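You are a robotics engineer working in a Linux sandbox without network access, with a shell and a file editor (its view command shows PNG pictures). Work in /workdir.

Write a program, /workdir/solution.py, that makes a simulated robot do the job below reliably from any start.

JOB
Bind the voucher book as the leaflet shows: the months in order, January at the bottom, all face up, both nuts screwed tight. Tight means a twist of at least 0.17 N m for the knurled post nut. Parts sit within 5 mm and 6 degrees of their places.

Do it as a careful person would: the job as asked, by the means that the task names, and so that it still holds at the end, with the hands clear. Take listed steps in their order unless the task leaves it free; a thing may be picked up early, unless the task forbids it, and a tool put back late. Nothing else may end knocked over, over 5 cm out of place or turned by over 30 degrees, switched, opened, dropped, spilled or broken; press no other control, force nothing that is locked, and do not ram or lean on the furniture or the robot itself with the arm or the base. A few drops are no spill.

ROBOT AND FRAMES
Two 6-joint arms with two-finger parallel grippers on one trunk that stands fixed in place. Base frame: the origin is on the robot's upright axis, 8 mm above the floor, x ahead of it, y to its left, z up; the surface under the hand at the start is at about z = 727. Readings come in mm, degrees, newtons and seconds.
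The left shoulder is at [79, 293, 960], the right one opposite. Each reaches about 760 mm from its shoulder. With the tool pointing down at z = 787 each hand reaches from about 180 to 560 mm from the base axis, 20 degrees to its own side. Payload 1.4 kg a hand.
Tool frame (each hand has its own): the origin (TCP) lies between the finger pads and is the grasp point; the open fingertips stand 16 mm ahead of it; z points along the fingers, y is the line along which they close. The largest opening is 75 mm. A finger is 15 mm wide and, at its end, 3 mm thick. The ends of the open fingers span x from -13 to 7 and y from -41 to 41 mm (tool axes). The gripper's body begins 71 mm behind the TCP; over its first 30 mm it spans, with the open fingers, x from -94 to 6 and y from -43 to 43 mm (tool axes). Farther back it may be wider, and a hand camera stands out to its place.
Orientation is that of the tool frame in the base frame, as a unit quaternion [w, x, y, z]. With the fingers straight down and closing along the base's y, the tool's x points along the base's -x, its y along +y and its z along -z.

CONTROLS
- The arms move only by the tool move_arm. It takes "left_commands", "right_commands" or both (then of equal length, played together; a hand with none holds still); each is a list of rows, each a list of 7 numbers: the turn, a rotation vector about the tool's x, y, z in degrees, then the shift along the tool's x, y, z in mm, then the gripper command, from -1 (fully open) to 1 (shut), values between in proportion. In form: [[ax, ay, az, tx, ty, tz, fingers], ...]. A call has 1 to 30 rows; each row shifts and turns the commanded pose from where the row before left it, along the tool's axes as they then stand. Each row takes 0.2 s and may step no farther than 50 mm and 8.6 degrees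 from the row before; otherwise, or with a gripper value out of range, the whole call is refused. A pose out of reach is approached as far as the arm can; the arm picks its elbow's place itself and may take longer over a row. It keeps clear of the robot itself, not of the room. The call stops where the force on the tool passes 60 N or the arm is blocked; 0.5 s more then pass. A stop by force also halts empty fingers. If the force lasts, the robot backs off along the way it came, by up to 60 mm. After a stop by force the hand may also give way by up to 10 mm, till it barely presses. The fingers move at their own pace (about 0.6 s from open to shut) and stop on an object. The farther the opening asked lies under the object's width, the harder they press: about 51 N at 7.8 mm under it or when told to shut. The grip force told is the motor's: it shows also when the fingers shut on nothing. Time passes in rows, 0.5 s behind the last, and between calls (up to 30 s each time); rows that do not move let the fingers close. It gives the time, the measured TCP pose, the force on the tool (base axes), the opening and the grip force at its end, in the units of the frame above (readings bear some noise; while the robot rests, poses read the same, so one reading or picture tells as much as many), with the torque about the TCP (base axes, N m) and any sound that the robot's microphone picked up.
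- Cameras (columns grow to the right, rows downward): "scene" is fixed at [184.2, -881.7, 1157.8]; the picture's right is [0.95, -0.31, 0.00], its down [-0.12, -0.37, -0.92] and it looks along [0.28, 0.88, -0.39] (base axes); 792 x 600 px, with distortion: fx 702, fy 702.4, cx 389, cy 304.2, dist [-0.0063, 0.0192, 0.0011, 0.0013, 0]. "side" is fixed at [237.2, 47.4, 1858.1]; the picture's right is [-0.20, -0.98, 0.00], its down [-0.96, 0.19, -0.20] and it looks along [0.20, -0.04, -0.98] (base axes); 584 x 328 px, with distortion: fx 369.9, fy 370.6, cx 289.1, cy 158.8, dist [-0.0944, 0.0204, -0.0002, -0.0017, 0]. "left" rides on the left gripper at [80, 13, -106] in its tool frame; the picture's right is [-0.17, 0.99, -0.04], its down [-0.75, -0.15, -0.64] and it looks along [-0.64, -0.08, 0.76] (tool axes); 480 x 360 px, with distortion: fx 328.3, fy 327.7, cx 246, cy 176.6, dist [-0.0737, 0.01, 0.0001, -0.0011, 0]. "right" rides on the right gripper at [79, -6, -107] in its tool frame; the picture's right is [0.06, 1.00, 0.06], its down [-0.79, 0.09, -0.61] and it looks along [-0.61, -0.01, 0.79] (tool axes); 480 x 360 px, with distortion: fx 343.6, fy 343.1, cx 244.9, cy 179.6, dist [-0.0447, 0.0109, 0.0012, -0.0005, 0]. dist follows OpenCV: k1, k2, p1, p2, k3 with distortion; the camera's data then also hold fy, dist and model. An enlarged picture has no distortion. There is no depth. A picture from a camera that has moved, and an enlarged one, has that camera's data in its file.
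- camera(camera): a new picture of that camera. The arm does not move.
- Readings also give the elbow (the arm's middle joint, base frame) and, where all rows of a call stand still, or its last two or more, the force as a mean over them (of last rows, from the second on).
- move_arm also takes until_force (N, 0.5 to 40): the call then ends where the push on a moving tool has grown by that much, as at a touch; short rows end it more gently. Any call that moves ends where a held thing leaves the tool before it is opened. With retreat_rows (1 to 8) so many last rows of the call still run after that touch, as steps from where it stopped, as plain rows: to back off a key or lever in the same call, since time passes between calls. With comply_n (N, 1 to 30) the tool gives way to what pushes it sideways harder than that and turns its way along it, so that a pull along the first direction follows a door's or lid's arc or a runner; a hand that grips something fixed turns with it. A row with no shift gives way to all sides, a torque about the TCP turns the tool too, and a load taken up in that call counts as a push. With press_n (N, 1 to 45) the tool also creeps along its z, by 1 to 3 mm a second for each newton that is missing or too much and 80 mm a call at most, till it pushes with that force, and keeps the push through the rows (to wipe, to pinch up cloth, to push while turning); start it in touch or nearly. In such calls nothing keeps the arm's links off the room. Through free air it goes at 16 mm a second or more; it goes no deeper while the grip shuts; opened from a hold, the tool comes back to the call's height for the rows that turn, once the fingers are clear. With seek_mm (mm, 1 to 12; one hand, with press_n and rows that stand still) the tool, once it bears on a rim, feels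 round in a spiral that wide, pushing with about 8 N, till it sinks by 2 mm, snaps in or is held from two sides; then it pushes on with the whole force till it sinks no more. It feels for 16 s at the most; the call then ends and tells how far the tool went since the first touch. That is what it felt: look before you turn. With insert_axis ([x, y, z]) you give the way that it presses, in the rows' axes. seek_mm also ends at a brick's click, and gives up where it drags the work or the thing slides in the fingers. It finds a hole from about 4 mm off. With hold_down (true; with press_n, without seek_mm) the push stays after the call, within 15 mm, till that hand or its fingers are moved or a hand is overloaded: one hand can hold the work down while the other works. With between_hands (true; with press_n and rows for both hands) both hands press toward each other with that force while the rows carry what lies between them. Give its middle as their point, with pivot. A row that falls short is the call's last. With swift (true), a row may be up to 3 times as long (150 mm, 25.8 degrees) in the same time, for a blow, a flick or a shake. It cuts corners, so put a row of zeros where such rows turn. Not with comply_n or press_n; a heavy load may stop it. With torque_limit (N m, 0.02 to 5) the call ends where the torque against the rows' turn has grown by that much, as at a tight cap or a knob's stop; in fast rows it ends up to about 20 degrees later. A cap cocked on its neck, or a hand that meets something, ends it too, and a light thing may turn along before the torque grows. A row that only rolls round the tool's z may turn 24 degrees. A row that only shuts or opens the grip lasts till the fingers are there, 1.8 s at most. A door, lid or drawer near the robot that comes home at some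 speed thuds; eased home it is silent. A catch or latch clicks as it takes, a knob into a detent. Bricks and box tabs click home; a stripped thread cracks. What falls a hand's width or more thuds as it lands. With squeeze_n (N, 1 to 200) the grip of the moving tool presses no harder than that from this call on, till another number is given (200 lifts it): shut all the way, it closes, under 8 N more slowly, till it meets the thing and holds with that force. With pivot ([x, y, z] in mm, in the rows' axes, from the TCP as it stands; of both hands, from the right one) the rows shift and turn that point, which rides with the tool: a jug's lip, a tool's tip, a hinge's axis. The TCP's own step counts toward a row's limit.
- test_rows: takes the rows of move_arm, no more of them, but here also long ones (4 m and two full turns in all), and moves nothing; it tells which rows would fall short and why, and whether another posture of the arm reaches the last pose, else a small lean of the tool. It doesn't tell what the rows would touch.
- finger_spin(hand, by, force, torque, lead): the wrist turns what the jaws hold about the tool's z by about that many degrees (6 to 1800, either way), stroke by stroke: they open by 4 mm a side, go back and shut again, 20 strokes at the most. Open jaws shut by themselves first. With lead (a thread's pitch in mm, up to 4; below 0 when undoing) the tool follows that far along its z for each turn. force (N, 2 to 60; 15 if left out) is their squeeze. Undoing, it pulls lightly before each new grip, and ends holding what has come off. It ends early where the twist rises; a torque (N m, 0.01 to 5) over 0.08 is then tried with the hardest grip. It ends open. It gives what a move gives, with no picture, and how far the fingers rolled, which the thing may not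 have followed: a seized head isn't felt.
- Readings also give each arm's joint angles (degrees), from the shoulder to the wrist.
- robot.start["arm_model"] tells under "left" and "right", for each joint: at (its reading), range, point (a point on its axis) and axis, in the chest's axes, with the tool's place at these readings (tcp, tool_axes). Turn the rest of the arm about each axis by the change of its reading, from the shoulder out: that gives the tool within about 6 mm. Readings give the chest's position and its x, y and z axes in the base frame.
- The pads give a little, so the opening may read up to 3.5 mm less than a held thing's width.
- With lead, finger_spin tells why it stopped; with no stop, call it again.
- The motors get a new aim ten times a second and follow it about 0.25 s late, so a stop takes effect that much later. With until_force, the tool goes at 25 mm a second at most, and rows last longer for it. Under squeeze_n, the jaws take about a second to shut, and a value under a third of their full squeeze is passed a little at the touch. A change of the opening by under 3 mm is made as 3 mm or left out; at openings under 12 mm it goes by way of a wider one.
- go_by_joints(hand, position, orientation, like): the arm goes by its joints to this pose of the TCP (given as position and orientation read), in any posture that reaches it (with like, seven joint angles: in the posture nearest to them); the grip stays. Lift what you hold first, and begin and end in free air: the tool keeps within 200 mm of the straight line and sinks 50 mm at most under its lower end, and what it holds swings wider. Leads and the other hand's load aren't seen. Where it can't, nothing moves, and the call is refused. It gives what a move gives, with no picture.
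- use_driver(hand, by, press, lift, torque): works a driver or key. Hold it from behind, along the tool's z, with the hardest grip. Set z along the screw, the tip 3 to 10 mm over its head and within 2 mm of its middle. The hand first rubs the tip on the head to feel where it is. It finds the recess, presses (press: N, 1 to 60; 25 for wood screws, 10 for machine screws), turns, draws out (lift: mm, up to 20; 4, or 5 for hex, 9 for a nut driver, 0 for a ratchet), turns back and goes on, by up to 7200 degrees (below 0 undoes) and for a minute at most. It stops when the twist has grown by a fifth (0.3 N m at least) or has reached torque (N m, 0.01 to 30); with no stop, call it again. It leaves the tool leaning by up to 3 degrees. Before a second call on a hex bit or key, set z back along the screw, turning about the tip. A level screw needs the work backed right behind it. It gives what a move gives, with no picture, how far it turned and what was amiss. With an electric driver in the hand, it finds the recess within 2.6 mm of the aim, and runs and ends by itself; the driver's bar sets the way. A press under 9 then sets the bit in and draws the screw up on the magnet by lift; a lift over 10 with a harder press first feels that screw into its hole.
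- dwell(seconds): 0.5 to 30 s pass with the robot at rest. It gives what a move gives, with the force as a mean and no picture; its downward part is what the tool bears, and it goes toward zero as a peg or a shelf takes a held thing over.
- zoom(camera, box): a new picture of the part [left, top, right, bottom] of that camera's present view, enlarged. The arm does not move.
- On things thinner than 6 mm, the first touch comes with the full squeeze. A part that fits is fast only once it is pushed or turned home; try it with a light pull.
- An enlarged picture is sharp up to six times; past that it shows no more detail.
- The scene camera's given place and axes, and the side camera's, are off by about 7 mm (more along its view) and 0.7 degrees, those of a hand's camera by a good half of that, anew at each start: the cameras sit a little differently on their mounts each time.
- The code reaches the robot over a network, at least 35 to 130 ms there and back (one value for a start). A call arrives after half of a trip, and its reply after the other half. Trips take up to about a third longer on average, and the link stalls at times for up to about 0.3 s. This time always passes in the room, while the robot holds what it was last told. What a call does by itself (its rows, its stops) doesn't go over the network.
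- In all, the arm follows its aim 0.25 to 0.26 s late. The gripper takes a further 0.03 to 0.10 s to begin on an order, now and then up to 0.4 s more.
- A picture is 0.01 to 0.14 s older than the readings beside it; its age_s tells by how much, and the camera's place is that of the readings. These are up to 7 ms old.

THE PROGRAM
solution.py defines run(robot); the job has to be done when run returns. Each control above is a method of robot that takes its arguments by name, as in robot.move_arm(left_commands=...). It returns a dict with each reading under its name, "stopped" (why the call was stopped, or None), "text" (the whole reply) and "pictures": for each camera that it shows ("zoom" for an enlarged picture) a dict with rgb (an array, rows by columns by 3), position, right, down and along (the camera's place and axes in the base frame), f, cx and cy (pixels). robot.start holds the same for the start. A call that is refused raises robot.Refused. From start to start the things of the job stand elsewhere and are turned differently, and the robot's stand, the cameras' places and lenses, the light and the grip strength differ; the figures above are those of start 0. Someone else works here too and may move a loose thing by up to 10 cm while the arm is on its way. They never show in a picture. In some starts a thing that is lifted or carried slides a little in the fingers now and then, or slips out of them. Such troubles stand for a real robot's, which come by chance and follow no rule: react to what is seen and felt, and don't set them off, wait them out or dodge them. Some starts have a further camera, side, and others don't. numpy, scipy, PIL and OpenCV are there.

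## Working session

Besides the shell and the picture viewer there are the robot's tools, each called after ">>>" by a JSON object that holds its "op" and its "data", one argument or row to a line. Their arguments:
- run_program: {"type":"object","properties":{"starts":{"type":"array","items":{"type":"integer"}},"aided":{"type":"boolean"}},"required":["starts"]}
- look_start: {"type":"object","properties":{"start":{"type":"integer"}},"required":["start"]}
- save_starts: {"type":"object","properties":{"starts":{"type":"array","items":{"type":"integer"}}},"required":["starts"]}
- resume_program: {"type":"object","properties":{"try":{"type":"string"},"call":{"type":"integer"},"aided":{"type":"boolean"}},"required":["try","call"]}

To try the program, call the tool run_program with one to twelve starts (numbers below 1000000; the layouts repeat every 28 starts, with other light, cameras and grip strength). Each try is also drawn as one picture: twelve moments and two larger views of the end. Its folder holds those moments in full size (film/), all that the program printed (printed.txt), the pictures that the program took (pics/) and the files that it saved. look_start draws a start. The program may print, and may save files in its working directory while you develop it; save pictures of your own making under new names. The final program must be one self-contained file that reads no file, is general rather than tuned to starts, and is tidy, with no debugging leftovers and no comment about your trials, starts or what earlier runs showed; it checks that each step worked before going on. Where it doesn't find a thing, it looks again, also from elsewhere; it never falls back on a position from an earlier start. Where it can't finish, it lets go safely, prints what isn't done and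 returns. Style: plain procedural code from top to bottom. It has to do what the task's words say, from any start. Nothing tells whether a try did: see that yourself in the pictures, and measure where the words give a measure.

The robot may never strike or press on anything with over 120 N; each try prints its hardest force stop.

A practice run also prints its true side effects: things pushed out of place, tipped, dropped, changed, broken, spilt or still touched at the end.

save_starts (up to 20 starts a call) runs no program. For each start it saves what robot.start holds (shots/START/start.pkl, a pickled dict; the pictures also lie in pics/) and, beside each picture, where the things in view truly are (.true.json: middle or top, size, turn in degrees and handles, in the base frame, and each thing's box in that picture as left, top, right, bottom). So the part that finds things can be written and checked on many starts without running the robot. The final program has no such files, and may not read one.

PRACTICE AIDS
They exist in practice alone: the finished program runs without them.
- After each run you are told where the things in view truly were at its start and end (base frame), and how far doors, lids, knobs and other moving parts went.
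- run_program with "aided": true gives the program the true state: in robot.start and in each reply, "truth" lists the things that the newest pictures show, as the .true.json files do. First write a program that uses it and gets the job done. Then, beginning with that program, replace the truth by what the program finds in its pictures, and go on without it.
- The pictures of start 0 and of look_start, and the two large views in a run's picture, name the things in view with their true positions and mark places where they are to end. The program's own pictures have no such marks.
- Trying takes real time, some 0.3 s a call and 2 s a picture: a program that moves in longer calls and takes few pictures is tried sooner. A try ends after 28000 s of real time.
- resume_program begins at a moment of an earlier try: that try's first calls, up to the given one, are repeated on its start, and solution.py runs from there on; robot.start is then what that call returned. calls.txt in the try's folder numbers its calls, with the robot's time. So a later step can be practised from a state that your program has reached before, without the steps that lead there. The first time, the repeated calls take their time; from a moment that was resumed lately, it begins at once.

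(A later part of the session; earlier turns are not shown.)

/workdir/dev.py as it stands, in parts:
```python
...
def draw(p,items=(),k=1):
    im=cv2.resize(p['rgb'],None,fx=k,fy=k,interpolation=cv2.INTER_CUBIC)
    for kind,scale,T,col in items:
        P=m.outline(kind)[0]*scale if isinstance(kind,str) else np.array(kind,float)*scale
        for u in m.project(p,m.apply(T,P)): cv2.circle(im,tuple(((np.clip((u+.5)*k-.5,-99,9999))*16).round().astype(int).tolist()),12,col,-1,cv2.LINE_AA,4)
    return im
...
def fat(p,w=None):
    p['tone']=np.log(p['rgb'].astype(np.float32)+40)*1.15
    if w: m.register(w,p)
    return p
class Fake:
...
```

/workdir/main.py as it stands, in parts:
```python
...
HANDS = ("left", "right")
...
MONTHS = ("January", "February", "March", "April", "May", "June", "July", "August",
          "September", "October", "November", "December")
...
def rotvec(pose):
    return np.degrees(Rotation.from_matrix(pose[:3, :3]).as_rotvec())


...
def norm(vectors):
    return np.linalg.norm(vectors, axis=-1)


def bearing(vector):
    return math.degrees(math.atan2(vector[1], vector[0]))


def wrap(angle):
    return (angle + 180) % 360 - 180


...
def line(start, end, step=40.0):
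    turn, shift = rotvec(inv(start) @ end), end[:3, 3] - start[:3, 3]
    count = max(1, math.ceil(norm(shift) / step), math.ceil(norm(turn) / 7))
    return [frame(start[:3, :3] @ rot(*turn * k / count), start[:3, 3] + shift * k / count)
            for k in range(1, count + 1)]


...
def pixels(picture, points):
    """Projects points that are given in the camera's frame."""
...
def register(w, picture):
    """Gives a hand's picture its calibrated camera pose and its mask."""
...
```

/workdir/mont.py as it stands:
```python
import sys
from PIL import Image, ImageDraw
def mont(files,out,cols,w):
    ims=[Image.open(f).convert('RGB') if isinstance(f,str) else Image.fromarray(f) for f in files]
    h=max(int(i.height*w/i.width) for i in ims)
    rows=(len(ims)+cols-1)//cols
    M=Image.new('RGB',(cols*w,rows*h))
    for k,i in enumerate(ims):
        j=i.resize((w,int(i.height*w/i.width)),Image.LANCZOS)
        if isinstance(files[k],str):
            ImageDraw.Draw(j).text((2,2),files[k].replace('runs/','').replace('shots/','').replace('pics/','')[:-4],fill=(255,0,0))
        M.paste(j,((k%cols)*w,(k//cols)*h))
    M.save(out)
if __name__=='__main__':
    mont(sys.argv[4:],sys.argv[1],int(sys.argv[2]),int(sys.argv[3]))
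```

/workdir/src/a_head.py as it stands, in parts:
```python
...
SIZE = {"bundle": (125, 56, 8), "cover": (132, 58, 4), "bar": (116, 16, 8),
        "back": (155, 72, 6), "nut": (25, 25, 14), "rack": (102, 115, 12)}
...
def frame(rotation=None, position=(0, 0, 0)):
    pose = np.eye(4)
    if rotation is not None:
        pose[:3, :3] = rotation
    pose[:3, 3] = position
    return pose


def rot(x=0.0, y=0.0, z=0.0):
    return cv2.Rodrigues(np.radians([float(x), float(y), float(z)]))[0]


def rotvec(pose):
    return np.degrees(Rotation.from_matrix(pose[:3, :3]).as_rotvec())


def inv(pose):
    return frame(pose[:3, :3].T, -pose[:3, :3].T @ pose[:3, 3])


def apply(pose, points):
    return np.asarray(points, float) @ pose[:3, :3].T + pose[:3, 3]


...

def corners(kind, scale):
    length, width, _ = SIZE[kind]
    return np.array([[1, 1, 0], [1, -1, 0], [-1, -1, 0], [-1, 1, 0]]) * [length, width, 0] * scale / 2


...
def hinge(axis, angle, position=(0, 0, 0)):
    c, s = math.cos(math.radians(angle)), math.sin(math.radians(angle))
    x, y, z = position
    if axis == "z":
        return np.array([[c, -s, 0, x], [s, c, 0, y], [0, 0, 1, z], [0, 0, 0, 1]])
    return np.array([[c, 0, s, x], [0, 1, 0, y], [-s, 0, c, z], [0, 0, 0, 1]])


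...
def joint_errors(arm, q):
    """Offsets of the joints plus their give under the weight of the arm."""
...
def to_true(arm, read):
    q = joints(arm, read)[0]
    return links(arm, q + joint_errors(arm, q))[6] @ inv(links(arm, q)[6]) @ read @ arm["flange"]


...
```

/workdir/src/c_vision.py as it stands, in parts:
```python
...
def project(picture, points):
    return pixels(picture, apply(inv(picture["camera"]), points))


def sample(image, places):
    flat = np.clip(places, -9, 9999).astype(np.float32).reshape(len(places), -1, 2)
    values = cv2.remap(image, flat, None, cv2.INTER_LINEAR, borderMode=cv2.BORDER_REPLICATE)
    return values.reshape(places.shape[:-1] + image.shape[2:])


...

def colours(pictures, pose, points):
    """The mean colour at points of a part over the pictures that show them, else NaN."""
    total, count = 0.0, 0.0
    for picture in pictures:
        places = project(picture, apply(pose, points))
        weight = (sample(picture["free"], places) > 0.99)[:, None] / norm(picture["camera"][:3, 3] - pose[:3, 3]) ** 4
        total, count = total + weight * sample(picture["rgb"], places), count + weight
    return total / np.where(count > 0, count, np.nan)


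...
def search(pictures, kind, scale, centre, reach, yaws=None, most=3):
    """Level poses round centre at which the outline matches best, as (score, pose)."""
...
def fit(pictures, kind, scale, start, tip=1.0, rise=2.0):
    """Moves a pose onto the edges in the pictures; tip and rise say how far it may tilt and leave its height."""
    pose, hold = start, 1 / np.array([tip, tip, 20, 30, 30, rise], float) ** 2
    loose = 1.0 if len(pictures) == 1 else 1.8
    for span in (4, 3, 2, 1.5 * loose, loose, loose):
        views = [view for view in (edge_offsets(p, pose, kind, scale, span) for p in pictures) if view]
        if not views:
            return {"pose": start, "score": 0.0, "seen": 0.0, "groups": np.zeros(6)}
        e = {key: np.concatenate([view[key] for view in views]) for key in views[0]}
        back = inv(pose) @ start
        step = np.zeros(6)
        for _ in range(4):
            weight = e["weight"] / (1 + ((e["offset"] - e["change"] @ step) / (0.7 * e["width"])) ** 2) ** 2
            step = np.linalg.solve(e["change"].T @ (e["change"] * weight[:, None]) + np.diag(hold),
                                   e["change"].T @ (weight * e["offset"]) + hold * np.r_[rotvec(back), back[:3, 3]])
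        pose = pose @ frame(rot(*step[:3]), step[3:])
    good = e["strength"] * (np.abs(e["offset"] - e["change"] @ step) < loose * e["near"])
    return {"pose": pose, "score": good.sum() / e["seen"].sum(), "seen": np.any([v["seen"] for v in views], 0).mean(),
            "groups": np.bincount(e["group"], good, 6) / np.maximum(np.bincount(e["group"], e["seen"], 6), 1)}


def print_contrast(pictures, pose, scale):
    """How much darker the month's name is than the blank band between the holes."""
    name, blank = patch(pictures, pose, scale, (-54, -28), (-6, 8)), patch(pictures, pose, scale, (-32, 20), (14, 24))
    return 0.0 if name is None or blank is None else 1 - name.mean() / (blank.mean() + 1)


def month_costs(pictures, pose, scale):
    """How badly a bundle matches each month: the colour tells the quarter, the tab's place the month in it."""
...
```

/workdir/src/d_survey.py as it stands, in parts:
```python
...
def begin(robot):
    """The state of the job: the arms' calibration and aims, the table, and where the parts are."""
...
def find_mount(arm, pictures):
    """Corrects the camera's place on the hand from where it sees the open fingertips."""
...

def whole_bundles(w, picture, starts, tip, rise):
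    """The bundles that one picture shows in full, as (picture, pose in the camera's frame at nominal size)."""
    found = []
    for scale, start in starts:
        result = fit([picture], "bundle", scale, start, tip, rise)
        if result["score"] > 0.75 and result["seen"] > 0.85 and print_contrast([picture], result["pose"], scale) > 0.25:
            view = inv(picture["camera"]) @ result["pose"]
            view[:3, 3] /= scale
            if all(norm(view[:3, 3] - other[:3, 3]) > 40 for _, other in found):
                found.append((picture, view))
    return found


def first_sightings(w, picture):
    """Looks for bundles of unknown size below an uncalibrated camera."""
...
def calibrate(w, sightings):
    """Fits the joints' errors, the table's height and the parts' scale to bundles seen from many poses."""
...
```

>>> {"op": "run_program", "data": {
  "starts": [0,1,2,4,7,12],
  "aided": true
}}

```text
start 0: the program ran to its end; ended at 80 s after 60 calls; force stops 0; side effects: none; picture: runs/006_start0/film.png
truly, at the start (base frame, mm): voucher book back middle [532.0, 39.0, 789.0], turned -81.0 degrees; january receipt bundle middle [549.0, -152.0, 731.0], turned -89.0 degrees; february receipt bundle middle [784.0, 309.0, 731.0], turned -117.0 degrees; march receipt bundle middle [374.0, -357.0, 731.0], turned -118.0 degrees; april receipt bundle middle [525.0, 247.0, 731.0], turned -89.0 degrees; may receipt bundle middle [635.0, -344.0, 731.0], turned -99.0 degrees; june receipt bundle middle [460.0, 419.0, 731.0], turned -87.0 degrees; july receipt bundle middle [333.0, -126.0, 731.0], turned -65.0 degrees; august receipt bundle middle [661.0, 198.0, 731.0], turned -92.0 degrees; september receipt bundle middle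 [392.0, 225.0, 731.0], turned -82.0 degrees; october receipt bundle middle [515.0, -381.0, 731.0], turned -122.0 degrees; november receipt bundle middle [652.0, 400.0, 731.0], turned -86.0 degrees; december receipt bundle middle [656.0, -147.0, 731.0], turned -88.0 degrees; voucher book cover middle [644.0, 3.0, 741.0], turned 98.0 degrees; clamp bar middle [711.0, 19.0, 743.0], turned -85.0 degrees; knurled post nut middle [400.0, 37.0, 734.0], turned -120.0 degrees
truly, at the end (base frame, mm): voucher book back middle [532.0, 39.0, 789.0], turned -81.0 degrees; january receipt bundle middle [549.0, -152.0, 731.0], turned -89.0 degrees; february receipt bundle middle [784.0, 309.0, 731.0], turned -117.0 degrees; march receipt bundle middle [374.0, -357.0, 731.0], turned -118.0 degrees; april receipt bundle middle [525.0, 247.0, 731.0], turned -89.0 degrees; may receipt bundle middle [635.0, -344.0, 731.0], turned -99.0 degrees; june receipt bundle middle [460.0, 419.0, 731.0], turned -87.0 degrees; july receipt bundle middle [333.0, -126.0, 731.0], turned -65.0 degrees; august receipt bundle middle [661.0, 198.0, 731.0], turned -92.0 degrees; september receipt bundle middle [392.0, 225.0, 731.0], turned -82.0 degrees; october receipt bundle middle [515.0, -381.0, 731.0], turned -122.0 degrees; november receipt bundle middle [652.0, 400.0, 731.0], turned -86.0 degrees; december receipt bundle middle [656.0, -147.0, 731.0], turned -88.0 degrees; voucher book cover middle [644.0, 3.0, 741.0], turned 98.0 degrees; clamp bar middle [711.0, 19.0, 743.0], turned -85.0 degrees; knurled post nut middle [400.0, 37.0, 734.0], turned -120.0 degrees

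start 1: the program ran to its end; ended at 75 s after 60 calls; force stops 0; side effects: none; picture: runs/006_start1/film.png
truly, at the start (base frame, mm): voucher book back middle [502.0, 35.0, 793.0], turned -94.0 degrees; january receipt bundle middle [533.0, -154.0, 738.0], turned -98.0 degrees; february receipt bundle middle [728.0, 327.0, 738.0], turned -80.0 degrees; march receipt bundle middle [355.0, -328.0, 738.0], turned -104.0 degrees; april receipt bundle middle [506.0, 204.0, 738.0], turned -95.0 degrees; may receipt bundle middle [681.0, -341.0, 738.0], turned -92.0 degrees; june receipt bundle middle [391.0, 409.0, 738.0], turned -82.0 degrees; july receipt bundle middle [364.0, -155.0, 738.0], turned -120.0 degrees; august receipt bundle middle [635.0, 264.0, 738.0], turned -88.0 degrees; september receipt bundle middle [387.0, 150.0, 738.0], turned -71.0 degrees; october receipt bundle middle [537.0, -350.0, 738.0], turned -118.0 degrees; november receipt bundle middle [572.0, 439.0, 738.0], turned -96.0 degrees; december receipt bundle middle [632.0, -151.0, 738.0], turned -73.0 degrees; voucher book cover middle [602.0, 45.0, 747.0], turned -97.0 degrees; clamp bar middle [663.0, 38.0, 749.0], turned -99.0 degrees; knurled post nut middle [426.0, 35.0, 741.0], turned -114.0 degrees
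truly, at the end (base frame, mm): voucher book back middle [502.0, 35.0, 793.0], turned -94.0 degrees; january receipt bundle middle [533.0, -154.0, 738.0], turned -98.0 degrees; february receipt bundle middle [728.0, 327.0, 738.0], turned -80.0 degrees; march receipt bundle middle [355.0, -328.0, 738.0], turned -104.0 degrees; april receipt bundle middle [506.0, 204.0, 738.0], turned -95.0 degrees; may receipt bundle middle [681.0, -341.0, 738.0], turned -92.0 degrees; june receipt bundle middle [391.0, 409.0, 738.0], turned -82.0 degrees; july receipt bundle middle [364.0, -155.0, 738.0], turned -120.0 degrees; august receipt bundle middle [635.0, 264.0, 738.0], turned -88.0 degrees; september receipt bundle middle [387.0, 150.0, 738.0], turned -71.0 degrees; october receipt bundle middle [537.0, -350.0, 738.0], turned -118.0 degrees; november receipt bundle middle [572.0, 439.0, 738.0], turned -96.0 degrees; december receipt bundle middle [632.0, -151.0, 738.0], turned -73.0 degrees; voucher book cover middle [602.0, 45.0, 747.0], turned -97.0 degrees; clamp bar middle [663.0, 38.0, 749.0], turned -99.0 degrees; knurled post nut middle [426.0, 35.0, 741.0], turned -114.0 degrees

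start 2: the program ran to its end; ended at 71 s after 60 calls; force stops 0; side effects: none; picture: runs/006_start2/film.png
truly, at the start (base frame, mm): voucher book back middle [509.0, 62.0, 805.0], turned -91.0 degrees; january receipt bundle middle [538.0, -152.0, 747.0], turned -91.0 degrees; february receipt bundle middle [673.0, 382.0, 747.0], turned -90.0 degrees; march receipt bundle middle [413.0, -368.0, 747.0], turned -120.0 degrees; april receipt bundle middle [549.0, 230.0, 747.0], turned -97.0 degrees; may receipt bundle middle [660.0, -347.0, 747.0], turned -127.0 degrees; june receipt bundle middle [397.0, 393.0, 747.0], turned -103.0 degrees; july receipt bundle middle [360.0, -107.0, 747.0], turned -100.0 degrees; august receipt bundle middle [656.0, 219.0, 747.0], turned -86.0 degrees; september receipt bundle middle [397.0, 217.0, 747.0], turned -104.0 degrees; october receipt bundle middle [528.0, -321.0, 747.0], turned -94.0 degrees; november receipt bundle middle [547.0, 421.0, 747.0], turned -61.0 degrees; december receipt bundle middle [642.0, -164.0, 747.0], turned -109.0 degrees; voucher book cover middle [618.0, 17.0, 756.0], turned -116.0 degrees; clamp bar middle [683.0, 1.0, 758.0], turned -100.0 degrees; knurled post nut middle [418.0, 30.0, 750.0], turned -75.0 degrees
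truly, at the end (base frame, mm): voucher book back middle [509.0, 62.0, 805.0], turned -91.0 degrees; january receipt bundle middle [538.0, -152.0, 747.0], turned -91.0 degrees; february receipt bundle middle [673.0, 382.0, 747.0], turned -90.0 degrees; march receipt bundle middle [413.0, -368.0, 747.0], turned -120.0 degrees; april receipt bundle middle [549.0, 230.0, 747.0], turned -97.0 degrees; may receipt bundle middle [660.0, -347.0, 747.0], turned -127.0 degrees; june receipt bundle middle [397.0, 393.0, 747.0], turned -103.0 degrees; july receipt bundle middle [360.0, -107.0, 747.0], turned -100.0 degrees; august receipt bundle middle [656.0, 219.0, 747.0], turned -86.0 degrees; september receipt bundle middle [397.0, 217.0, 747.0], turned -104.0 degrees; october receipt bundle middle [528.0, -321.0, 747.0], turned -94.0 degrees; november receipt bundle middle [547.0, 421.0, 747.0], turned -61.0 degrees; december receipt bundle middle [642.0, -164.0, 747.0], turned -109.0 degrees; voucher book cover middle [618.0, 17.0, 756.0], turned -116.0 degrees; clamp bar middle [683.0, 1.0, 758.0], turned -100.0 degrees; knurled post nut middle [418.0, 30.0, 750.0], turned -75.0 degrees

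start 4: the program ran to its end; ended at 74 s after 60 calls; force stops 0; side effects: none; picture: runs/006_start4/film.png
truly, at the start (base frame, mm): voucher book back middle [481.0, 113.0, 799.0], turned -87.0 degrees; january receipt bundle middle [549.0, -80.0, 746.0], turned -85.0 degrees; february receipt bundle middle [705.0, 427.0, 746.0], turned -109.0 degrees; march receipt bundle middle [355.0, -225.0, 746.0], turned -52.0 degrees; april receipt bundle middle [517.0, 306.0, 746.0], turned -85.0 degrees; may receipt bundle middle [667.0, -248.0, 746.0], turned -87.0 degrees; june receipt bundle middle [368.0, 431.0, 746.0], turned -82.0 degrees; july receipt bundle middle [463.0, -100.0, 746.0], turned -76.0 degrees; august receipt bundle middle [609.0, 296.0, 746.0], turned -82.0 degrees; september receipt bundle middle [401.0, 282.0, 746.0], turned -85.0 degrees; october receipt bundle middle [553.0, -268.0, 746.0], turned -102.0 degrees; november receipt bundle middle [473.0, 478.0, 746.0], turned -87.0 degrees; december receipt bundle middle [649.0, -86.0, 746.0], turned -73.0 degrees; voucher book cover middle [604.0, 118.0, 756.0], turned -90.0 degrees; clamp bar middle [646.0, 166.0, 758.0], turned -79.0 degrees; knurled post nut middle [390.0, 95.0, 748.0], turned -108.0 degrees
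truly, at the end (base frame, mm): voucher book back middle [481.0, 113.0, 799.0], turned -87.0 degrees; january receipt bundle middle [549.0, -80.0, 746.0], turned -85.0 degrees; february receipt bundle middle [705.0, 427.0, 746.0], turned -109.0 degrees; march receipt bundle middle [355.0, -225.0, 746.0], turned -52.0 degrees; april receipt bundle middle [517.0, 306.0, 746.0], turned -85.0 degrees; may receipt bundle middle [667.0, -248.0, 746.0], turned -87.0 degrees; june receipt bundle middle [368.0, 431.0, 746.0], turned -82.0 degrees; july receipt bundle middle [463.0, -100.0, 746.0], turned -76.0 degrees; august receipt bundle middle [609.0, 296.0, 746.0], turned -82.0 degrees; september receipt bundle middle [401.0, 282.0, 746.0], turned -85.0 degrees; october receipt bundle middle [553.0, -268.0, 746.0], turned -102.0 degrees; november receipt bundle middle [473.0, 478.0, 746.0], turned -87.0 degrees; december receipt bundle middle [649.0, -86.0, 746.0], turned -73.0 degrees; voucher book cover middle [604.0, 118.0, 756.0], turned -90.0 degrees; clamp bar middle [646.0, 166.0, 758.0], turned -79.0 degrees; knurled post nut middle [390.0, 95.0, 748.0], turned -108.0 degrees

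start 7: the program ran to its end; ended at 73 s after 60 calls; force stops 0; side effects: none; picture: runs/006_start7/film.png
truly, at the start (base frame, mm): voucher book back middle [503.0, 77.0, 792.0], turned -60.0 degrees; january receipt bundle middle [572.0, -88.0, 734.0], turned -82.0 degrees; february receipt bundle middle [709.0, 413.0, 734.0], turned -69.0 degrees; march receipt bundle middle [420.0, -308.0, 734.0], turned -111.0 degrees; april receipt bundle middle [539.0, 255.0, 734.0], turned -83.0 degrees; may receipt bundle middle [703.0, -239.0, 734.0], turned -98.0 degrees; june receipt bundle middle [379.0, 456.0, 734.0], turned -62.0 degrees; july receipt bundle middle [427.0, -116.0, 734.0], turned -73.0 degrees; august receipt bundle middle [623.0, 295.0, 734.0], turned -83.0 degrees; september receipt bundle middle [399.0, 272.0, 734.0], turned -93.0 degrees; october receipt bundle middle [577.0, -302.0, 734.0], turned -81.0 degrees; november receipt bundle middle [535.0, 464.0, 734.0], turned -90.0 degrees; december receipt bundle middle [661.0, -60.0, 734.0], turned -81.0 degrees; voucher book cover middle [621.0, 94.0, 744.0], turned 107.0 degrees; clamp bar middle [696.0, 96.0, 746.0], turned 107.0 degrees; knurled post nut middle [397.0, 13.0, 737.0], turned -75.0 degrees
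truly, at the end (base frame, mm): voucher book back middle [503.0, 77.0, 792.0], turned -60.0 degrees; january receipt bundle middle [572.0, -88.0, 734.0], turned -82.0 degrees; february receipt bundle middle [709.0, 413.0, 734.0], turned -69.0 degrees; march receipt bundle middle [420.0, -308.0, 734.0], turned -111.0 degrees; april receipt bundle middle [539.0, 255.0, 734.0], turned -83.0 degrees; may receipt bundle middle [703.0, -239.0, 734.0], turned -98.0 degrees; june receipt bundle middle [379.0, 456.0, 734.0], turned -62.0 degrees; july receipt bundle middle [427.0, -116.0, 734.0], turned -73.0 degrees; august receipt bundle middle [623.0, 295.0, 734.0], turned -83.0 degrees; september receipt bundle middle [399.0, 272.0, 734.0], turned -93.0 degrees; october receipt bundle middle [577.0, -302.0, 734.0], turned -81.0 degrees; november receipt bundle middle [535.0, 464.0, 734.0], turned -90.0 degrees; december receipt bundle middle [661.0, -60.0, 734.0], turned -81.0 degrees; voucher book cover middle [621.0, 94.0, 744.0], turned 107.0 degrees; clamp bar middle [696.0, 96.0, 746.0], turned 107.0 degrees; knurled post nut middle [397.0, 13.0, 737.0], turned -75.0 degrees

start 12: the program ran to its end; ended at 75 s after 60 calls; force stops 0; side effects: none; picture: runs/006_start12/film.png
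truly, at the start (base frame, mm): voucher book back middle [511.0, 22.0, 793.0], turned -95.0 degrees; january receipt bundle middle [539.0, -162.0, 731.0], turned -92.0 degrees; february receipt bundle middle [721.0, 389.0, 731.0], turned -75.0 degrees; march receipt bundle middle [415.0, -332.0, 731.0], turned -94.0 degrees; april receipt bundle middle [561.0, 212.0, 731.0], turned -93.0 degrees; may receipt bundle middle [692.0, -352.0, 731.0], turned -92.0 degrees; june receipt bundle middle [357.0, 276.0, 731.0], turned -125.0 degrees; july receipt bundle middle [419.0, -154.0, 731.0], turned -93.0 degrees; august receipt bundle middle [665.0, 219.0, 731.0], turned -102.0 degrees; september receipt bundle middle [471.0, 218.0, 731.0], turned -93.0 degrees; october receipt bundle middle [531.0, -332.0, 731.0], turned -95.0 degrees; november receipt bundle middle [533.0, 410.0, 731.0], turned -88.0 degrees; december receipt bundle middle [630.0, -168.0, 731.0], turned -92.0 degrees; voucher book cover middle [624.0, 30.0, 740.0], turned -79.0 degrees; clamp bar middle [686.0, 42.0, 742.0], turned -77.0 degrees; knurled post nut middle [386.0, 90.0, 734.0], turned -103.0 degrees
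truly, at the end (base frame, mm): voucher book back middle [511.0, 22.0, 793.0], turned -95.0 degrees; january receipt bundle middle [539.0, -162.0, 731.0], turned -92.0 degrees; february receipt bundle middle [721.0, 389.0, 731.0], turned -75.0 degrees; march receipt bundle middle [415.0, -332.0, 731.0], turned -94.0 degrees; april receipt bundle middle [561.0, 212.0, 731.0], turned -93.0 degrees; may receipt bundle middle [692.0, -352.0, 731.0], turned -92.0 degrees; june receipt bundle middle [357.0, 276.0, 731.0], turned -125.0 degrees; july receipt bundle middle [419.0, -154.0, 731.0], turned -93.0 degrees; august receipt bundle middle [665.0, 219.0, 731.0], turned -102.0 degrees; september receipt bundle middle [471.0, 218.0, 731.0], turned -93.0 degrees; october receipt bundle middle [531.0, -332.0, 731.0], turned -95.0 degrees; november receipt bundle middle [533.0, 410.0, 731.0], turned -88.0 degrees; december receipt bundle middle [630.0, -168.0, 731.0], turned -92.0 degrees; voucher book cover middle [624.0, 30.0, 740.0], turned -79.0 degrees; clamp bar middle [686.0, 42.0, 742.0], turned -77.0 degrees; knurled post nut middle [386.0, 90.0, 734.0], turned -103.0 degrees
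```

```bash
cd /workdir && cat > t10.py <<'E'
from dev import *
from m import *
def load(s,run='006'):
    st,pics,T=pickle.load(open(f'runs/{run}_start{s}/survey.pkl','rb'))
    w=begin(Fake(st)); pics=[fat(p,w) for p in pics]
    return w,pics,T
if __name__=='__main__':
  for s in map(int,sys.argv[1:]):
    w,pics,T=load(s); t=time.time()
    for h in HANDS:
        w[h]['mount']=find_mount(w[h],[p for p in pics if p['hand']==h]); print(h,'mount',w[h]['mount'][:3,3]-w[h]['given_mount'][:3,3])
    S=[x for p in pics for x in first_sightings(w,register(w,p))]
    print(len(S),time.time()-t)
    spots,r=calibrate(w,S); print(len(spots),w['table'],T['table'],w['scale'],T['scale'],np.median(abs(r)),time.time()-t)
    for it in range(2):
        S=[x for p in pics for x in whole_bundles(w,register(w,p),[(w['scale'],sp) for sp in spots],3,10)]
        spots,r=calibrate(w,S); print(len(S),len(spots),w['table'],T['table'],w['scale'],T['scale'],np.median(abs(r)),time.time()-t)
    for h in HANDS: print(w[h]['offset'],w[h]['give'],rotvec(w[h]['flange']),w[h]['flange'][:3,3])
    for sp in spots:
        n=min(MONTHS,key=lambda n:norm(T[n][:2,3]-sp[:2,3]));print(n[:3],(sp-T[n])[:2,3].round(1),round(wrap(bearing(sp[:3,0])-bearing(T[n][:3,0])),1),end='; ')
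    print()
    del w['robot']; pickle.dump(w,open(f'runs/006_start{s}/w.pkl','wb'))
    mont([draw(register(w,p),[('bundle',w['scale'],sp,(255,0,0)) for sp in spots]) for p in pics],'v/a.jpg',7,280)
E
python3 t10.py 0
```

```text
left mount [-0.95  4.11  3.67]
right mount [-0.5  -1.58  2.14]
24 46.15344738960266
10 721.1852221175908 727.0 1.0068240964942148 1.0 0.33257949530752384 49.01217269897461
30 10 722.7394739342003 727.0 1.004963593407774 1.0 0.2951320437334377 54.41446781158447
30 10 722.530253678043 727.0 1.0046186995888515 1.0 0.26936569284755396 59.29179096221924
[ 0.   -0.57 -0.03  2.74  0.63 -0.67] [ 0.   -0.02 -0.    0.86  0.31  0.  ] [ 0.03 -0.89 -0.21] [ 1.41  0.97 -0.57]
[-0.    0.58  0.27 -2.43 -0.4   2.11] [ 0.    0.05 -0.01  0.28  1.33  0.  ] [ 0.2  -0.92  0.17] [ 2.17 -0.07 -2.1 ]
Jun [-9.5 -1.4] 0.6; Sep [-8.6 -4.8] 0.3; Nov [-10.5   1.2] -0.2; Apr [-10.3  -1.4] 0.8; Mar [4.2 0.2] 0.1; May [ 6.3 -5.1] 0.1; Oct [ 5.7 -4. ] 0.2; Dec [13.3 -4.4] -0.5; Jan [12.1 -2.4] 0.2; Jul [13.3  1.4] -0.6; 
```

View /workdir/v/a.jpg

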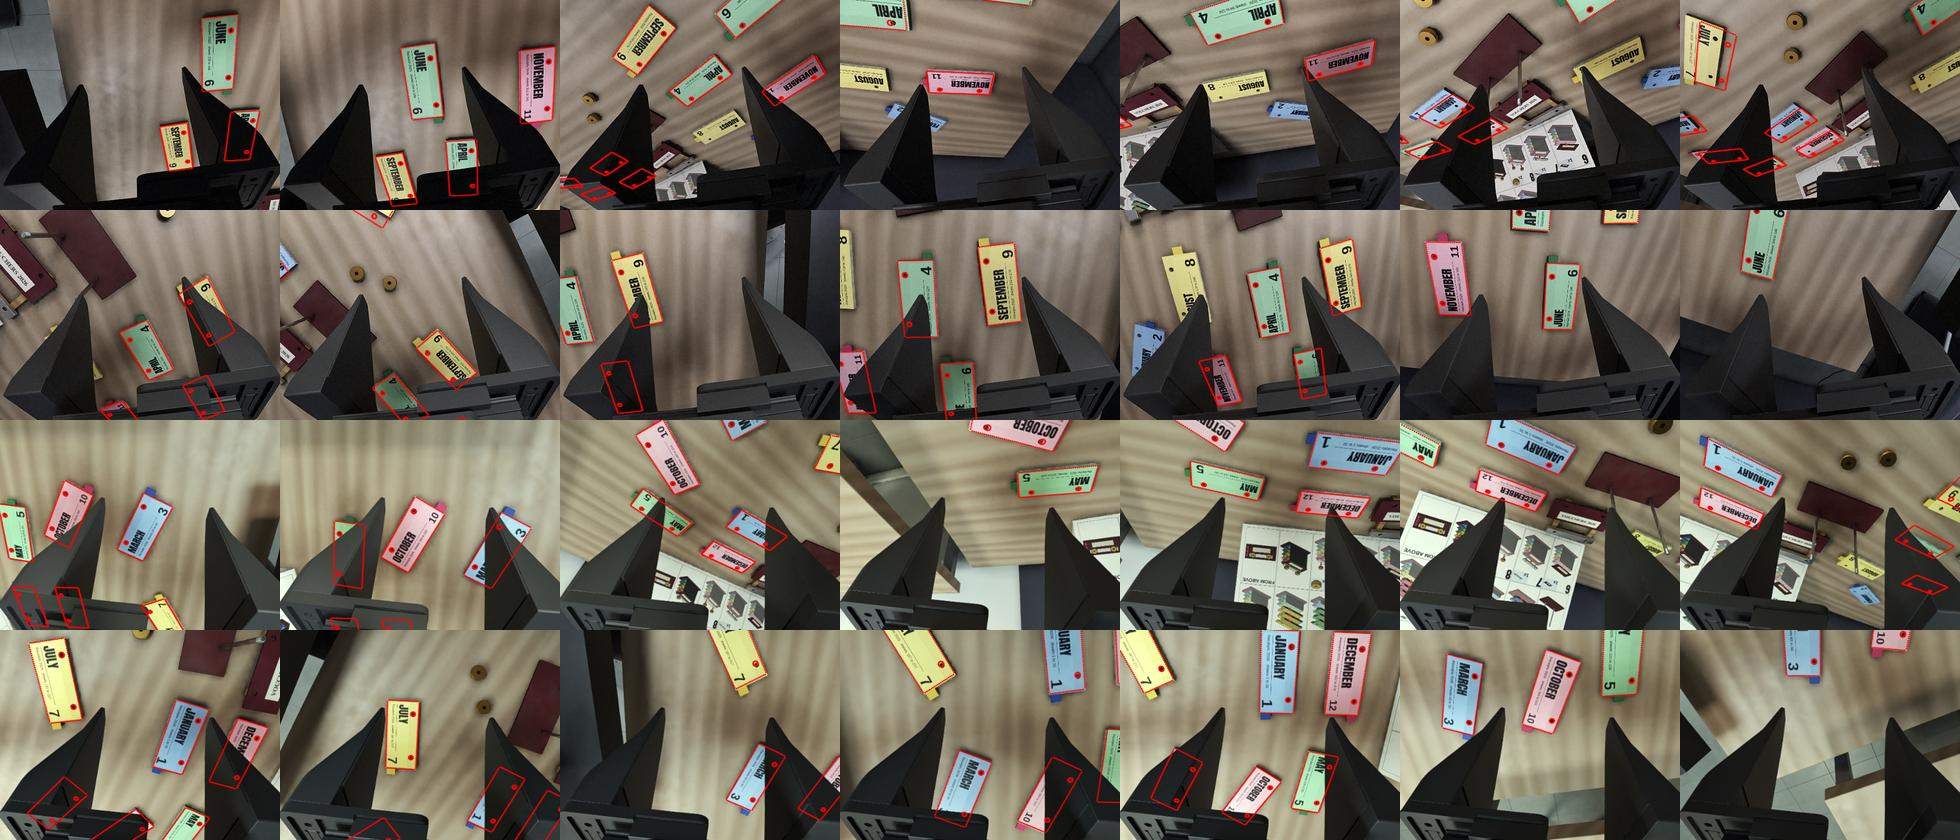

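```bash
cd /workdir && python3 - <<'E'
s=open('src/c_vision.py').read()
s=s.replace('''            step = np.linalg.solve(e["change"].T @ (e["change"] * weight[:, None]) + np.diag(hold),
                                   e["change"].T @ (weight * e["offset"]) + hold * np.r_[rotvec(back), back[:3, 3]])
''','''            firmness = e["change"].T @ (e["change"] * weight[:, None])
            step = np.linalg.solve(firmness + np.diag(hold), e["change"].T @ (weight * e["offset"]) + hold * back)
''').replace('''        back = inv(pose) @ start
''','''        back = difference(pose, start)
''').replace('''    return {"pose": pose, "score": good.sum() / e["seen"].sum(), "seen": np.any([v["seen"] for v in views], 0).mean(),
''','''    return {"pose": pose, "firmness": firmness, "score": good.sum() / e["seen"].sum(),
            "seen": np.any([view["seen"] for view in views], 0).mean(),
''')
open('src/c_vision.py','w').write(s)
s=open('src/a_head.py').read()
s=s.replace('''def apply(pose''','''def difference(pose, other):
    """The turn and the shift that lead from pose to other, in the axes of pose."""
    step = inv(pose) @ other
    return np.r_[rotvec(step), step[:3, 3]]


def apply(pose''').replace('''    return np.degrees(Rotation.from_matrix(pose[:3, :3]).as_rotvec())''','''    return np.degrees(cv2.Rodrigues(pose[:3, :3])[0].ravel())''')
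open('src/a_head.py','w').write(s)
s=open('src/d_survey.py').read()
i=s.index('def whole_bundles')
s=s[:i]+'''def sighting(picture, scale, result):
    """A bundle's pose before a camera, at nominal size, and the weights with which it counts."""
    view = inv(picture["camera"]) @ result["pose"]
    view[:3, 3] /= scale
    doubt = np.linalg.inv(result["firmness"] + 1e-4 * np.eye(6)) + np.diag([0.15, 0.15, 0.15, 0.7, 0.7, 0.7]) ** 2
    return {"picture": picture, "view": view, "weights": np.linalg.cholesky(np.linalg.inv(doubt)).T}


def first_sightings(w, picture):
    """Looks for whole bundles of unknown size below an uncalibrated camera."""
    below = picture["camera"][:3, 3] + 60 * picture["camera"][:3, 2]
    below[2] = w["table"] + 8
    matches = [(score, scale, pose) for scale in (0.9, 0.965, 1.035, 1.11)
               for score, pose in search([picture], "bundle", scale, below, 150, range(0, 180, 5))]
    found = []
    for (_, scale, pose), turn in itertools.product(sorted(matches, key=lambda match: -match[0])[:6], (0, 180)):
        start = pose @ frame(rot(z=turn))
        if print_contrast([picture], start, scale) < 0.2:
            continue
        result = fit([picture], "bundle", scale, start, 6, 25)
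        if result["score"] > 0.75 and result["seen"] > 0.8:
            new = sighting(picture, scale, result)
            if all(norm(new["view"][:3, 3] - other["view"][:3, 3]) > 40 for other in found):
                found.append(new)
    return found


def lying_bundles(w, pictures, centre, reach, most):
    """Poses of the bundles that lie on the table round centre, best first."""
    found = []
    for _, pose in search(pictures, "bundle", w["scale"], (*centre[:2], resting(w, "bundle")), reach, most=most):
        pose = max(pose, pose @ frame(rot(z=180)), key=lambda p: print_contrast(pictures, p, w["scale"]))
        result = fit(nearest(pictures, pose), "bundle", w["scale"], pose, 0.5, 1)
        if result["score"] > 0.6 and result["seen"] > 0.6 and print_contrast(pictures, result["pose"], w["scale"]) > 0.2:
            found.append(result)
    return [result["pose"] for result in sorted(found, key=lambda result: -result["score"])]


def more_sightings(w, pictures, poses):
    found = []
    for picture, pose in itertools.product(pictures, poses):
        if norm(picture["camera"][:3, 3] - pose[:3, 3]) < 480:
            result = fit([picture], "bundle", w["scale"], pose, 3, 10)
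            if result["score"] > 0.75 and result["seen"] > 0.5:
                found.append(sighting(picture, w["scale"], result))
    return found


def calibrate(w, sightings):
    """Fits the joints' errors, the table's height and the parts' scale to bundles seen from many poses."""
    spots, owners = [], []
    for seen in sightings:
        pose = seen["picture"]["camera"] @ seen["view"]
        eye = seen["picture"]["camera"][:3, 3]
        ray = pose[:3, 3] - eye
        spot = np.r_[(eye + ray * (w["table"] + 8 - eye[2]) / ray[2])[:2], bearing(pose[:3, 0])]
        same = [k for k, other in enumerate(spots) if norm(other[:2] - spot[:2]) < 45 and abs(wrap(other[2] - spot[2])) < 12]
        owners.append(same[0] if same else len(spots))
        if not same:
            spots.append(spot)
    spread = np.array(([0.7, 1.0, 1.0, 2.0, 2.0, 2.0] + [0.05, 0.06, 0.5, 0.5] + [0.7] * 3 + [1.5] * 3) * 2 + [15, 0.08])
    first_table, cameras = w["table"], {}

    def adopt(x):
        for hand, part in zip(HANDS, (x[:16], x[16:32])):
            w[hand].update(offset=part[:6], give=np.r_[0, part[6:10], 0], flange=frame(rot(*part[10:13]), part[13:]))
        w["table"], w["scale"] = first_table + x[32], 1 + x[33]

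    def misfit(x):
        adopt(x)
        key = x[:32].tobytes()
        if key not in cameras:
            pictures = [seen["picture"] for seen in sightings]
            cameras[key] = np.array([to_true(w[p["hand"]], p["read"]) @ w[p["hand"]]["mount"] for p in pictures])
        views = np.array([seen["view"] for seen in sightings])
        views[:, :3, 3] *= w["scale"]
        places = np.array([inv(hinge("z", yaw, (px, py, resting(w, "bundle")))) for px, py, yaw in x[34:].reshape(-1, 3)])
        off = places[owners] @ cameras[key] @ views
        errors = np.c_[Rotation.from_matrix(off[:, :3, :3]).as_rotvec(degrees=True), off[:, :3, 3]]
        return np.r_[(np.array([seen["weights"] for seen in sightings]) @ errors[..., None]).ravel(), x[:34] / spread]

    x = np.r_[np.zeros(34), np.ravel(spots)]
    for loss in ("soft_l1", "cauchy"):
        x = least_squares(misfit, x, loss=loss, f_scale=3, x_scale=np.r_[spread, np.full(3 * len(spots), 5)], max_nfev=25).x
    adopt(x)
    for hand in HANDS:
        w[hand]["usual_error"] = joint_errors(w[hand], np.array([0, 30, 45, 60, 0, 0]))
    return misfit(x)


'''
open('src/d_survey.py','w').write(s)
s=open('src/c_vision.py').read()
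s=s.replace('''def colours(pictures''','''def nearest(pictures, pose, count=4):
    """The pictures that show the surroundings of a pose best."""
    ring = apply(pose, [(x, y, 0) for x in (-45, 0, 45) for y in (-20, 20)])

    def worth(picture):
        return sample(picture["free"], project(picture, ring)).mean() / norm(picture["camera"][:3, 3] - pose[:3, 3]) ** 2

    return sorted(pictures, key=worth)[-count:]


def colours(pictures''')
open('src/c_vision.py','w').write(s)
s=open('src/a_head.py').read()
s=s.replace('''def corners(kind''','''def resting(w, kind):
    """The height of the top face of a part that lies on the table."""
    return w["table"] + SIZE[kind][2] * w["scale"]


def corners(kind''')
open('src/a_head.py','w').write(s)
E
cat > t10.py <<'E'
from dev import *
from m import *
def load(s,run='006'):
    st,pics,T=pickle.load(open(f'runs/{run}_start{s}/survey.pkl','rb'))
    w=begin(Fake(st)); pics=[fat(p,w) for p in pics]
    return w,pics,T
if __name__=='__main__':
  for s in map(int,sys.argv[1:]):
    w,pics,T=load(s); t=time.time(); print('start',s,T['table'],T['scale'])
    own={h:[p for p in pics if p['hand']==h] for h in HANDS}
    for h in HANDS:
        w[h]['mount']=find_mount(w[h],own[h]); print(h,'mount',w[h]['mount'][:3,3]-w[h]['given_mount'][:3,3])
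    S=[x for p in pics if p['camera'][2,2]<-.87 for x in first_sightings(w,register(w,p))]
    r=calibrate(w,S); print(len(S),np.array([w['table'],w['scale']*100,np.median(abs(r)),time.time()-t]))
    for groups in (list(own.values()),[pics]):
        for p in pics: register(w,p)
        S=[]
        for g in groups:
            spots=lying_bundles(w,g,(520,50),(340,620),20); S+=more_sightings(w,g,spots)
        r=calibrate(w,S); print(len(S),len(spots),np.array([w['table'],w['scale']*100,np.median(abs(r)),time.time()-t]))
    for p in pics: register(w,p)
    spots=lying_bundles(w,pics,(520,50),(340,620),20)
    for h in HANDS: print(w[h]['offset'],w[h]['give'],rotvec(w[h]['flange']),w[h]['flange'][:3,3])
    for sp in spots:
        n=min(MONTHS,key=lambda n:norm(T[n][:2,3]-sp[:2,3]));c=month_costs(nearest(pics,sp),sp,w['scale'])
        print(n[:3],(sp-T[n])[:2,3].round().astype(int),round(wrap(bearing(sp[:3,0])-bearing(T[n][:3,0]))),'ok' if MONTHS[c.argmin()]==n else 'WRONG',end='; ')
    print()
    del w['robot']; pickle.dump(w,open(f'runs/006_start{s}/w.pkl','wb'))
E
export OMP_NUM_THREADS=1; python3 t10.py 0 1 2 > o1.txt 2>&1 & python3 t10.py 4 7 12 > o2.txt 2>&1; wait; cat o1.txt o2.txt
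```

```text
start 0 727.0 1.0
left mount [-0.95  4.11  3.67]
right mount [-0.5  -1.58  2.14]
15 [724.19 100.18   0.21  19.  ]
61 9 [725.89 100.07   0.42  47.35]
64 13 [723.87 100.38   0.4   68.13]
[ 1.7   0.24  0.31  2.83  0.9  -0.88] [0.   0.03 0.01 0.76 0.34 0.  ] [-0.22 -0.97 -0.11] [ 1.46  0.02 -0.61]
[ 1.97  1.08  0.67 -2.51 -0.31  2.04] [0.   0.05 0.01 0.33 1.27 0.  ] [ 0.36 -0.88  0.19] [ 1.59  0.19 -1.91]
Sep [-9  6] 2 ok; Jan [ 5 15] 2 ok; Mar [ 4 11] 2 ok; Jun [-16  11] 2 ok; Dec [ 6 16] 2 ok; Aug [-10  19] 2 ok; Apr [-11  14] 2 ok; Oct [ 7 12] 2 ok; May [ 6 17] 2 ok; Nov [-16  19] 1 ok; Feb [-19  24] 2 ok; Jul [ 6 11] 2 ok; Dec [-13 162] 8 WRONG; 
start 1 734.0 0.946236559139785
left mount [-6.37 -4.12  6.26]
right mount [ 3.86 -3.71 -1.51]
20 [726.45  94.82   0.58  21.2 ]
73 10 [729.18  94.71   0.44  50.34]
82 13 [729.67  94.81   0.42  74.45]
[-0.18 -0.36 -0.12  1.54  2.29 -0.63] [0.   0.   0.   0.62 1.2  0.  ] [ 0.18  0.06 -0.23] [ 1.43  0.94 -1.01]
[-0.07  0.97  0.86 -0.54  1.4  -0.81] [0.   0.06 0.02 0.57 1.91 0.  ] [ 0.4   0.78 -0.12] [ 0.46  0.16 -1.07]
Sep [-3  0] 0 ok; Apr [-10   1] 0 ok; Jun [-4  0] 0 ok; Jul [-7 -2] 1 ok; Mar [-7  0] 1 ok; Oct [-6  0] 0 ok; Feb [-3  4] 0 ok; Nov [-10   2] 0 ok; Aug [-5  3] 1 ok; Dec [ 1 -2] 0 ok; Jan [-8 -2] 1 ok; May [-2 -1] 1 ok; Apr [  95 -157] 179 WRONG; Apr [  19 -125] 90 WRONG; 
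start 2 743.0 0.992831541218638
left mount [-5.58  4.41  8.58]
right mount [ 0.5  -4.77  5.37]
12 [733.55 100.56   0.27  17.74]
42 8 [742.93  99.7    0.47  46.06]
74 13 [739.32  99.8    0.43  69.3 ]
[-0.57  0.98  0.68 -1.75  0.54  1.27] [0.   0.07 0.01 0.28 1.51 0.  ] [-0.16  0.27  0.09] [ 0.35  0.37 -2.6 ]
[-0.5   1.29  1.31 -1.5  -0.17  4.  ] [0.   0.05 0.   0.23 0.93 0.  ] [ 0.44 -0.32  0.34] [ 1.12  0.02 -1.94]
Jan [ 4 -5] 0 ok; Mar [-6 -1] 0 ok; Dec [-2 -4] -1 ok; Jul [-3 -5] 0 ok; Apr [-1 -5] 0 ok; Aug [ 4 -5] 0 ok; Oct [-2 -6] -1 ok; Sep [-1 -2] 0 ok; Feb [ 5 -6] 0 ok; May [-5 -7] -1 ok; Jun [ 0 -3] 0 ok; Nov [ 9 -5] -1 ok; Oct [ 2 39] 179 WRONG; 
start 4 742.0 0.9283154121863799
left mount [-3.53  1.06 -0.24]
right mount [-1.91  1.13  6.79]
15 [736.06  93.43   0.33  18.69]
56 12 [739.27  92.61   0.4   47.26]
78 12 [740.1   92.68   0.37  72.52]
[-1.38  0.24 -0.25 -3.05 -0.61 -1.15] [ 0.    0.05 -0.03  0.06  1.81  0.  ] [ 0.22  0.42 -0.11] [ 0.43 -0.17 -3.4 ]
[-1.56  0.65  0.72 -0.33 -0.92  3.04] [0.   0.03 0.01 0.36 1.21 0.  ] [-0.2  -0.1   0.35] [ 0.43 -0.25 -2.67]
Jan [  4 -20] -2 ok; Dec [  9 -25] -2 ok; Mar [  4 -13] -2 ok; May [ -2 -25] -2 ok; Nov [ 18 -17] -2 ok; Oct [ -5 -21] -2 ok; Jun [ 20 -14] -1 ok; Feb [ 14 -25] -2 ok; Jul [  7 -16] -2 ok; Sep [ 13 -14] -2 ok; Apr [ 13 -19] -2 ok; Aug [ 16 -21] -2 ok; Dec [ 19 -62] -3 WRONG; 
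start 7 730.0 1.0
left mount [4.87 4.33 3.4 ]
right mount [-0.47 -2.14  5.99]
13 [729.03  98.24   0.32  18.68]
40 13 [722.69  99.34   0.46  44.9 ]
52 12 [723.66  99.77   0.5   66.63]
[ 1.57  0.38  0.32 -2.25  0.41  1.73] [0.   0.05 0.01 0.48 1.16 0.  ] [-0.16  0.27  0.1 ] [-0.48  0.6   0.15]
[ 1.26  0.36  1.55 -6.56  0.66 -0.41] [ 0.    0.01  0.   -1.62 -0.02  0.  ] [-0.5  -0.04 -0.43] [ 1.71  3.64 -0.6 ]
Jun [4 8] 2 ok; Apr [ 7 13] 2 ok; Dec [19 19] 2 ok; Nov [-3 12] 2 ok; Feb [ 6 18] 2 ok; Jul [22 15] 2 ok; Aug [ 6 16] 2 ok; Sep [3 9] 2 ok; May [20 13] 1 ok; Jan [18 16] 1 ok; Oct [24 15] 2 ok; Dec [-26 170] 8 ok; 
start 12 727.0 1.0788530465949822
left mount [0.25 7.31 0.32]
right mount [ 3.95 -0.14  4.61]
12 [723.43 107.64   0.35  18.67]
62 10 [720.83 108.53   0.47  42.92]
65 14 [720.19 108.61   0.49  63.12]
[-1.62  0.02  0.58 -2.22  0.58 -0.2 ] [0.   0.01 0.   0.28 0.51 0.  ] [-0.37 -0.04 -0.04] [ 1.81  0.11 -2.89]
[ 0.07 -0.16  0.41  0.92 -3.59 -2.11] [0.   0.   0.   0.64 0.99 0.  ] [-0.01  0.44 -0.1 ] [ 1.34 -0.81 -0.01]
Aug [  1 -18] -1 ok; Dec [ -2 -19] -1 ok; Apr [  4 -16] -1 ok; Jun [-1 -7] -1 ok; Sep [  3 -12] -2 ok; Jul [ -4 -15] -1 ok; Jan [ -2 -17] -1 ok; Nov [ 11 -15] -1 ok; May [ -4 -22] -1 ok; Oct [ -9 -17] -1 ok; Mar [ -9 -14] -1 ok; Feb [ 13 -20] -1 ok; Dec [ -5 182] -167 ok; Jul [ -6 -56] 179 ok; 
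```

```bash
cd /workdir && cat > t11.py <<'E'
from dev import *
from m import *
D=[];ims=[]
for s in range(20):
    st=pickle.load(open(f'shots/{s}/start.pkl','rb')); w=begin(Fake(st))
    for h in HANDS:
        p=dict(st['pictures'][h],gap=st[h+'_opening']); M=find_mount(w[h],[p]); D.append(M[:3,3]-w[h]['given_mount'][:3,3])
D=np.array(D);print(np.median(D,0),D.mean(0),D.std(0),np.abs(D).max(0))
from t10 import load
for s in (0,1,7):
    w,pics,T=load(s)
    for h in HANDS:
        own=[p for p in pics if p['hand']==h]; M=find_mount(w[h],own)
        g=np.mean([p['rgb'] for p in own],0).astype(np.float32)
        ys,zs=np.meshgrid(np.arange(-50,50,.125),-np.arange(-22,6,.125))
        im=(sample(g,pixels(own[0],apply(inv(M),np.stack([0*ys+7,ys,zs],-1))))**.5*18).clip(0,255).astype(np.uint8).copy()
        for y in(-37.5,37.5): cv2.line(im,(int((y+50)*8),0),(int((y+50)*8),300),(255,0,0))
        cv2.line(im,(0,48),(800,48),(255,0,0));ims.append(im)
mont(ims,'v/a.jpg',2,800)
E
python3 t11.py
```

```text
[-2.18  0.78  3.56] [-2.69  1.2   3.2 ] [7.69 3.45 9.82] [21.96  8.45 33.33]
```

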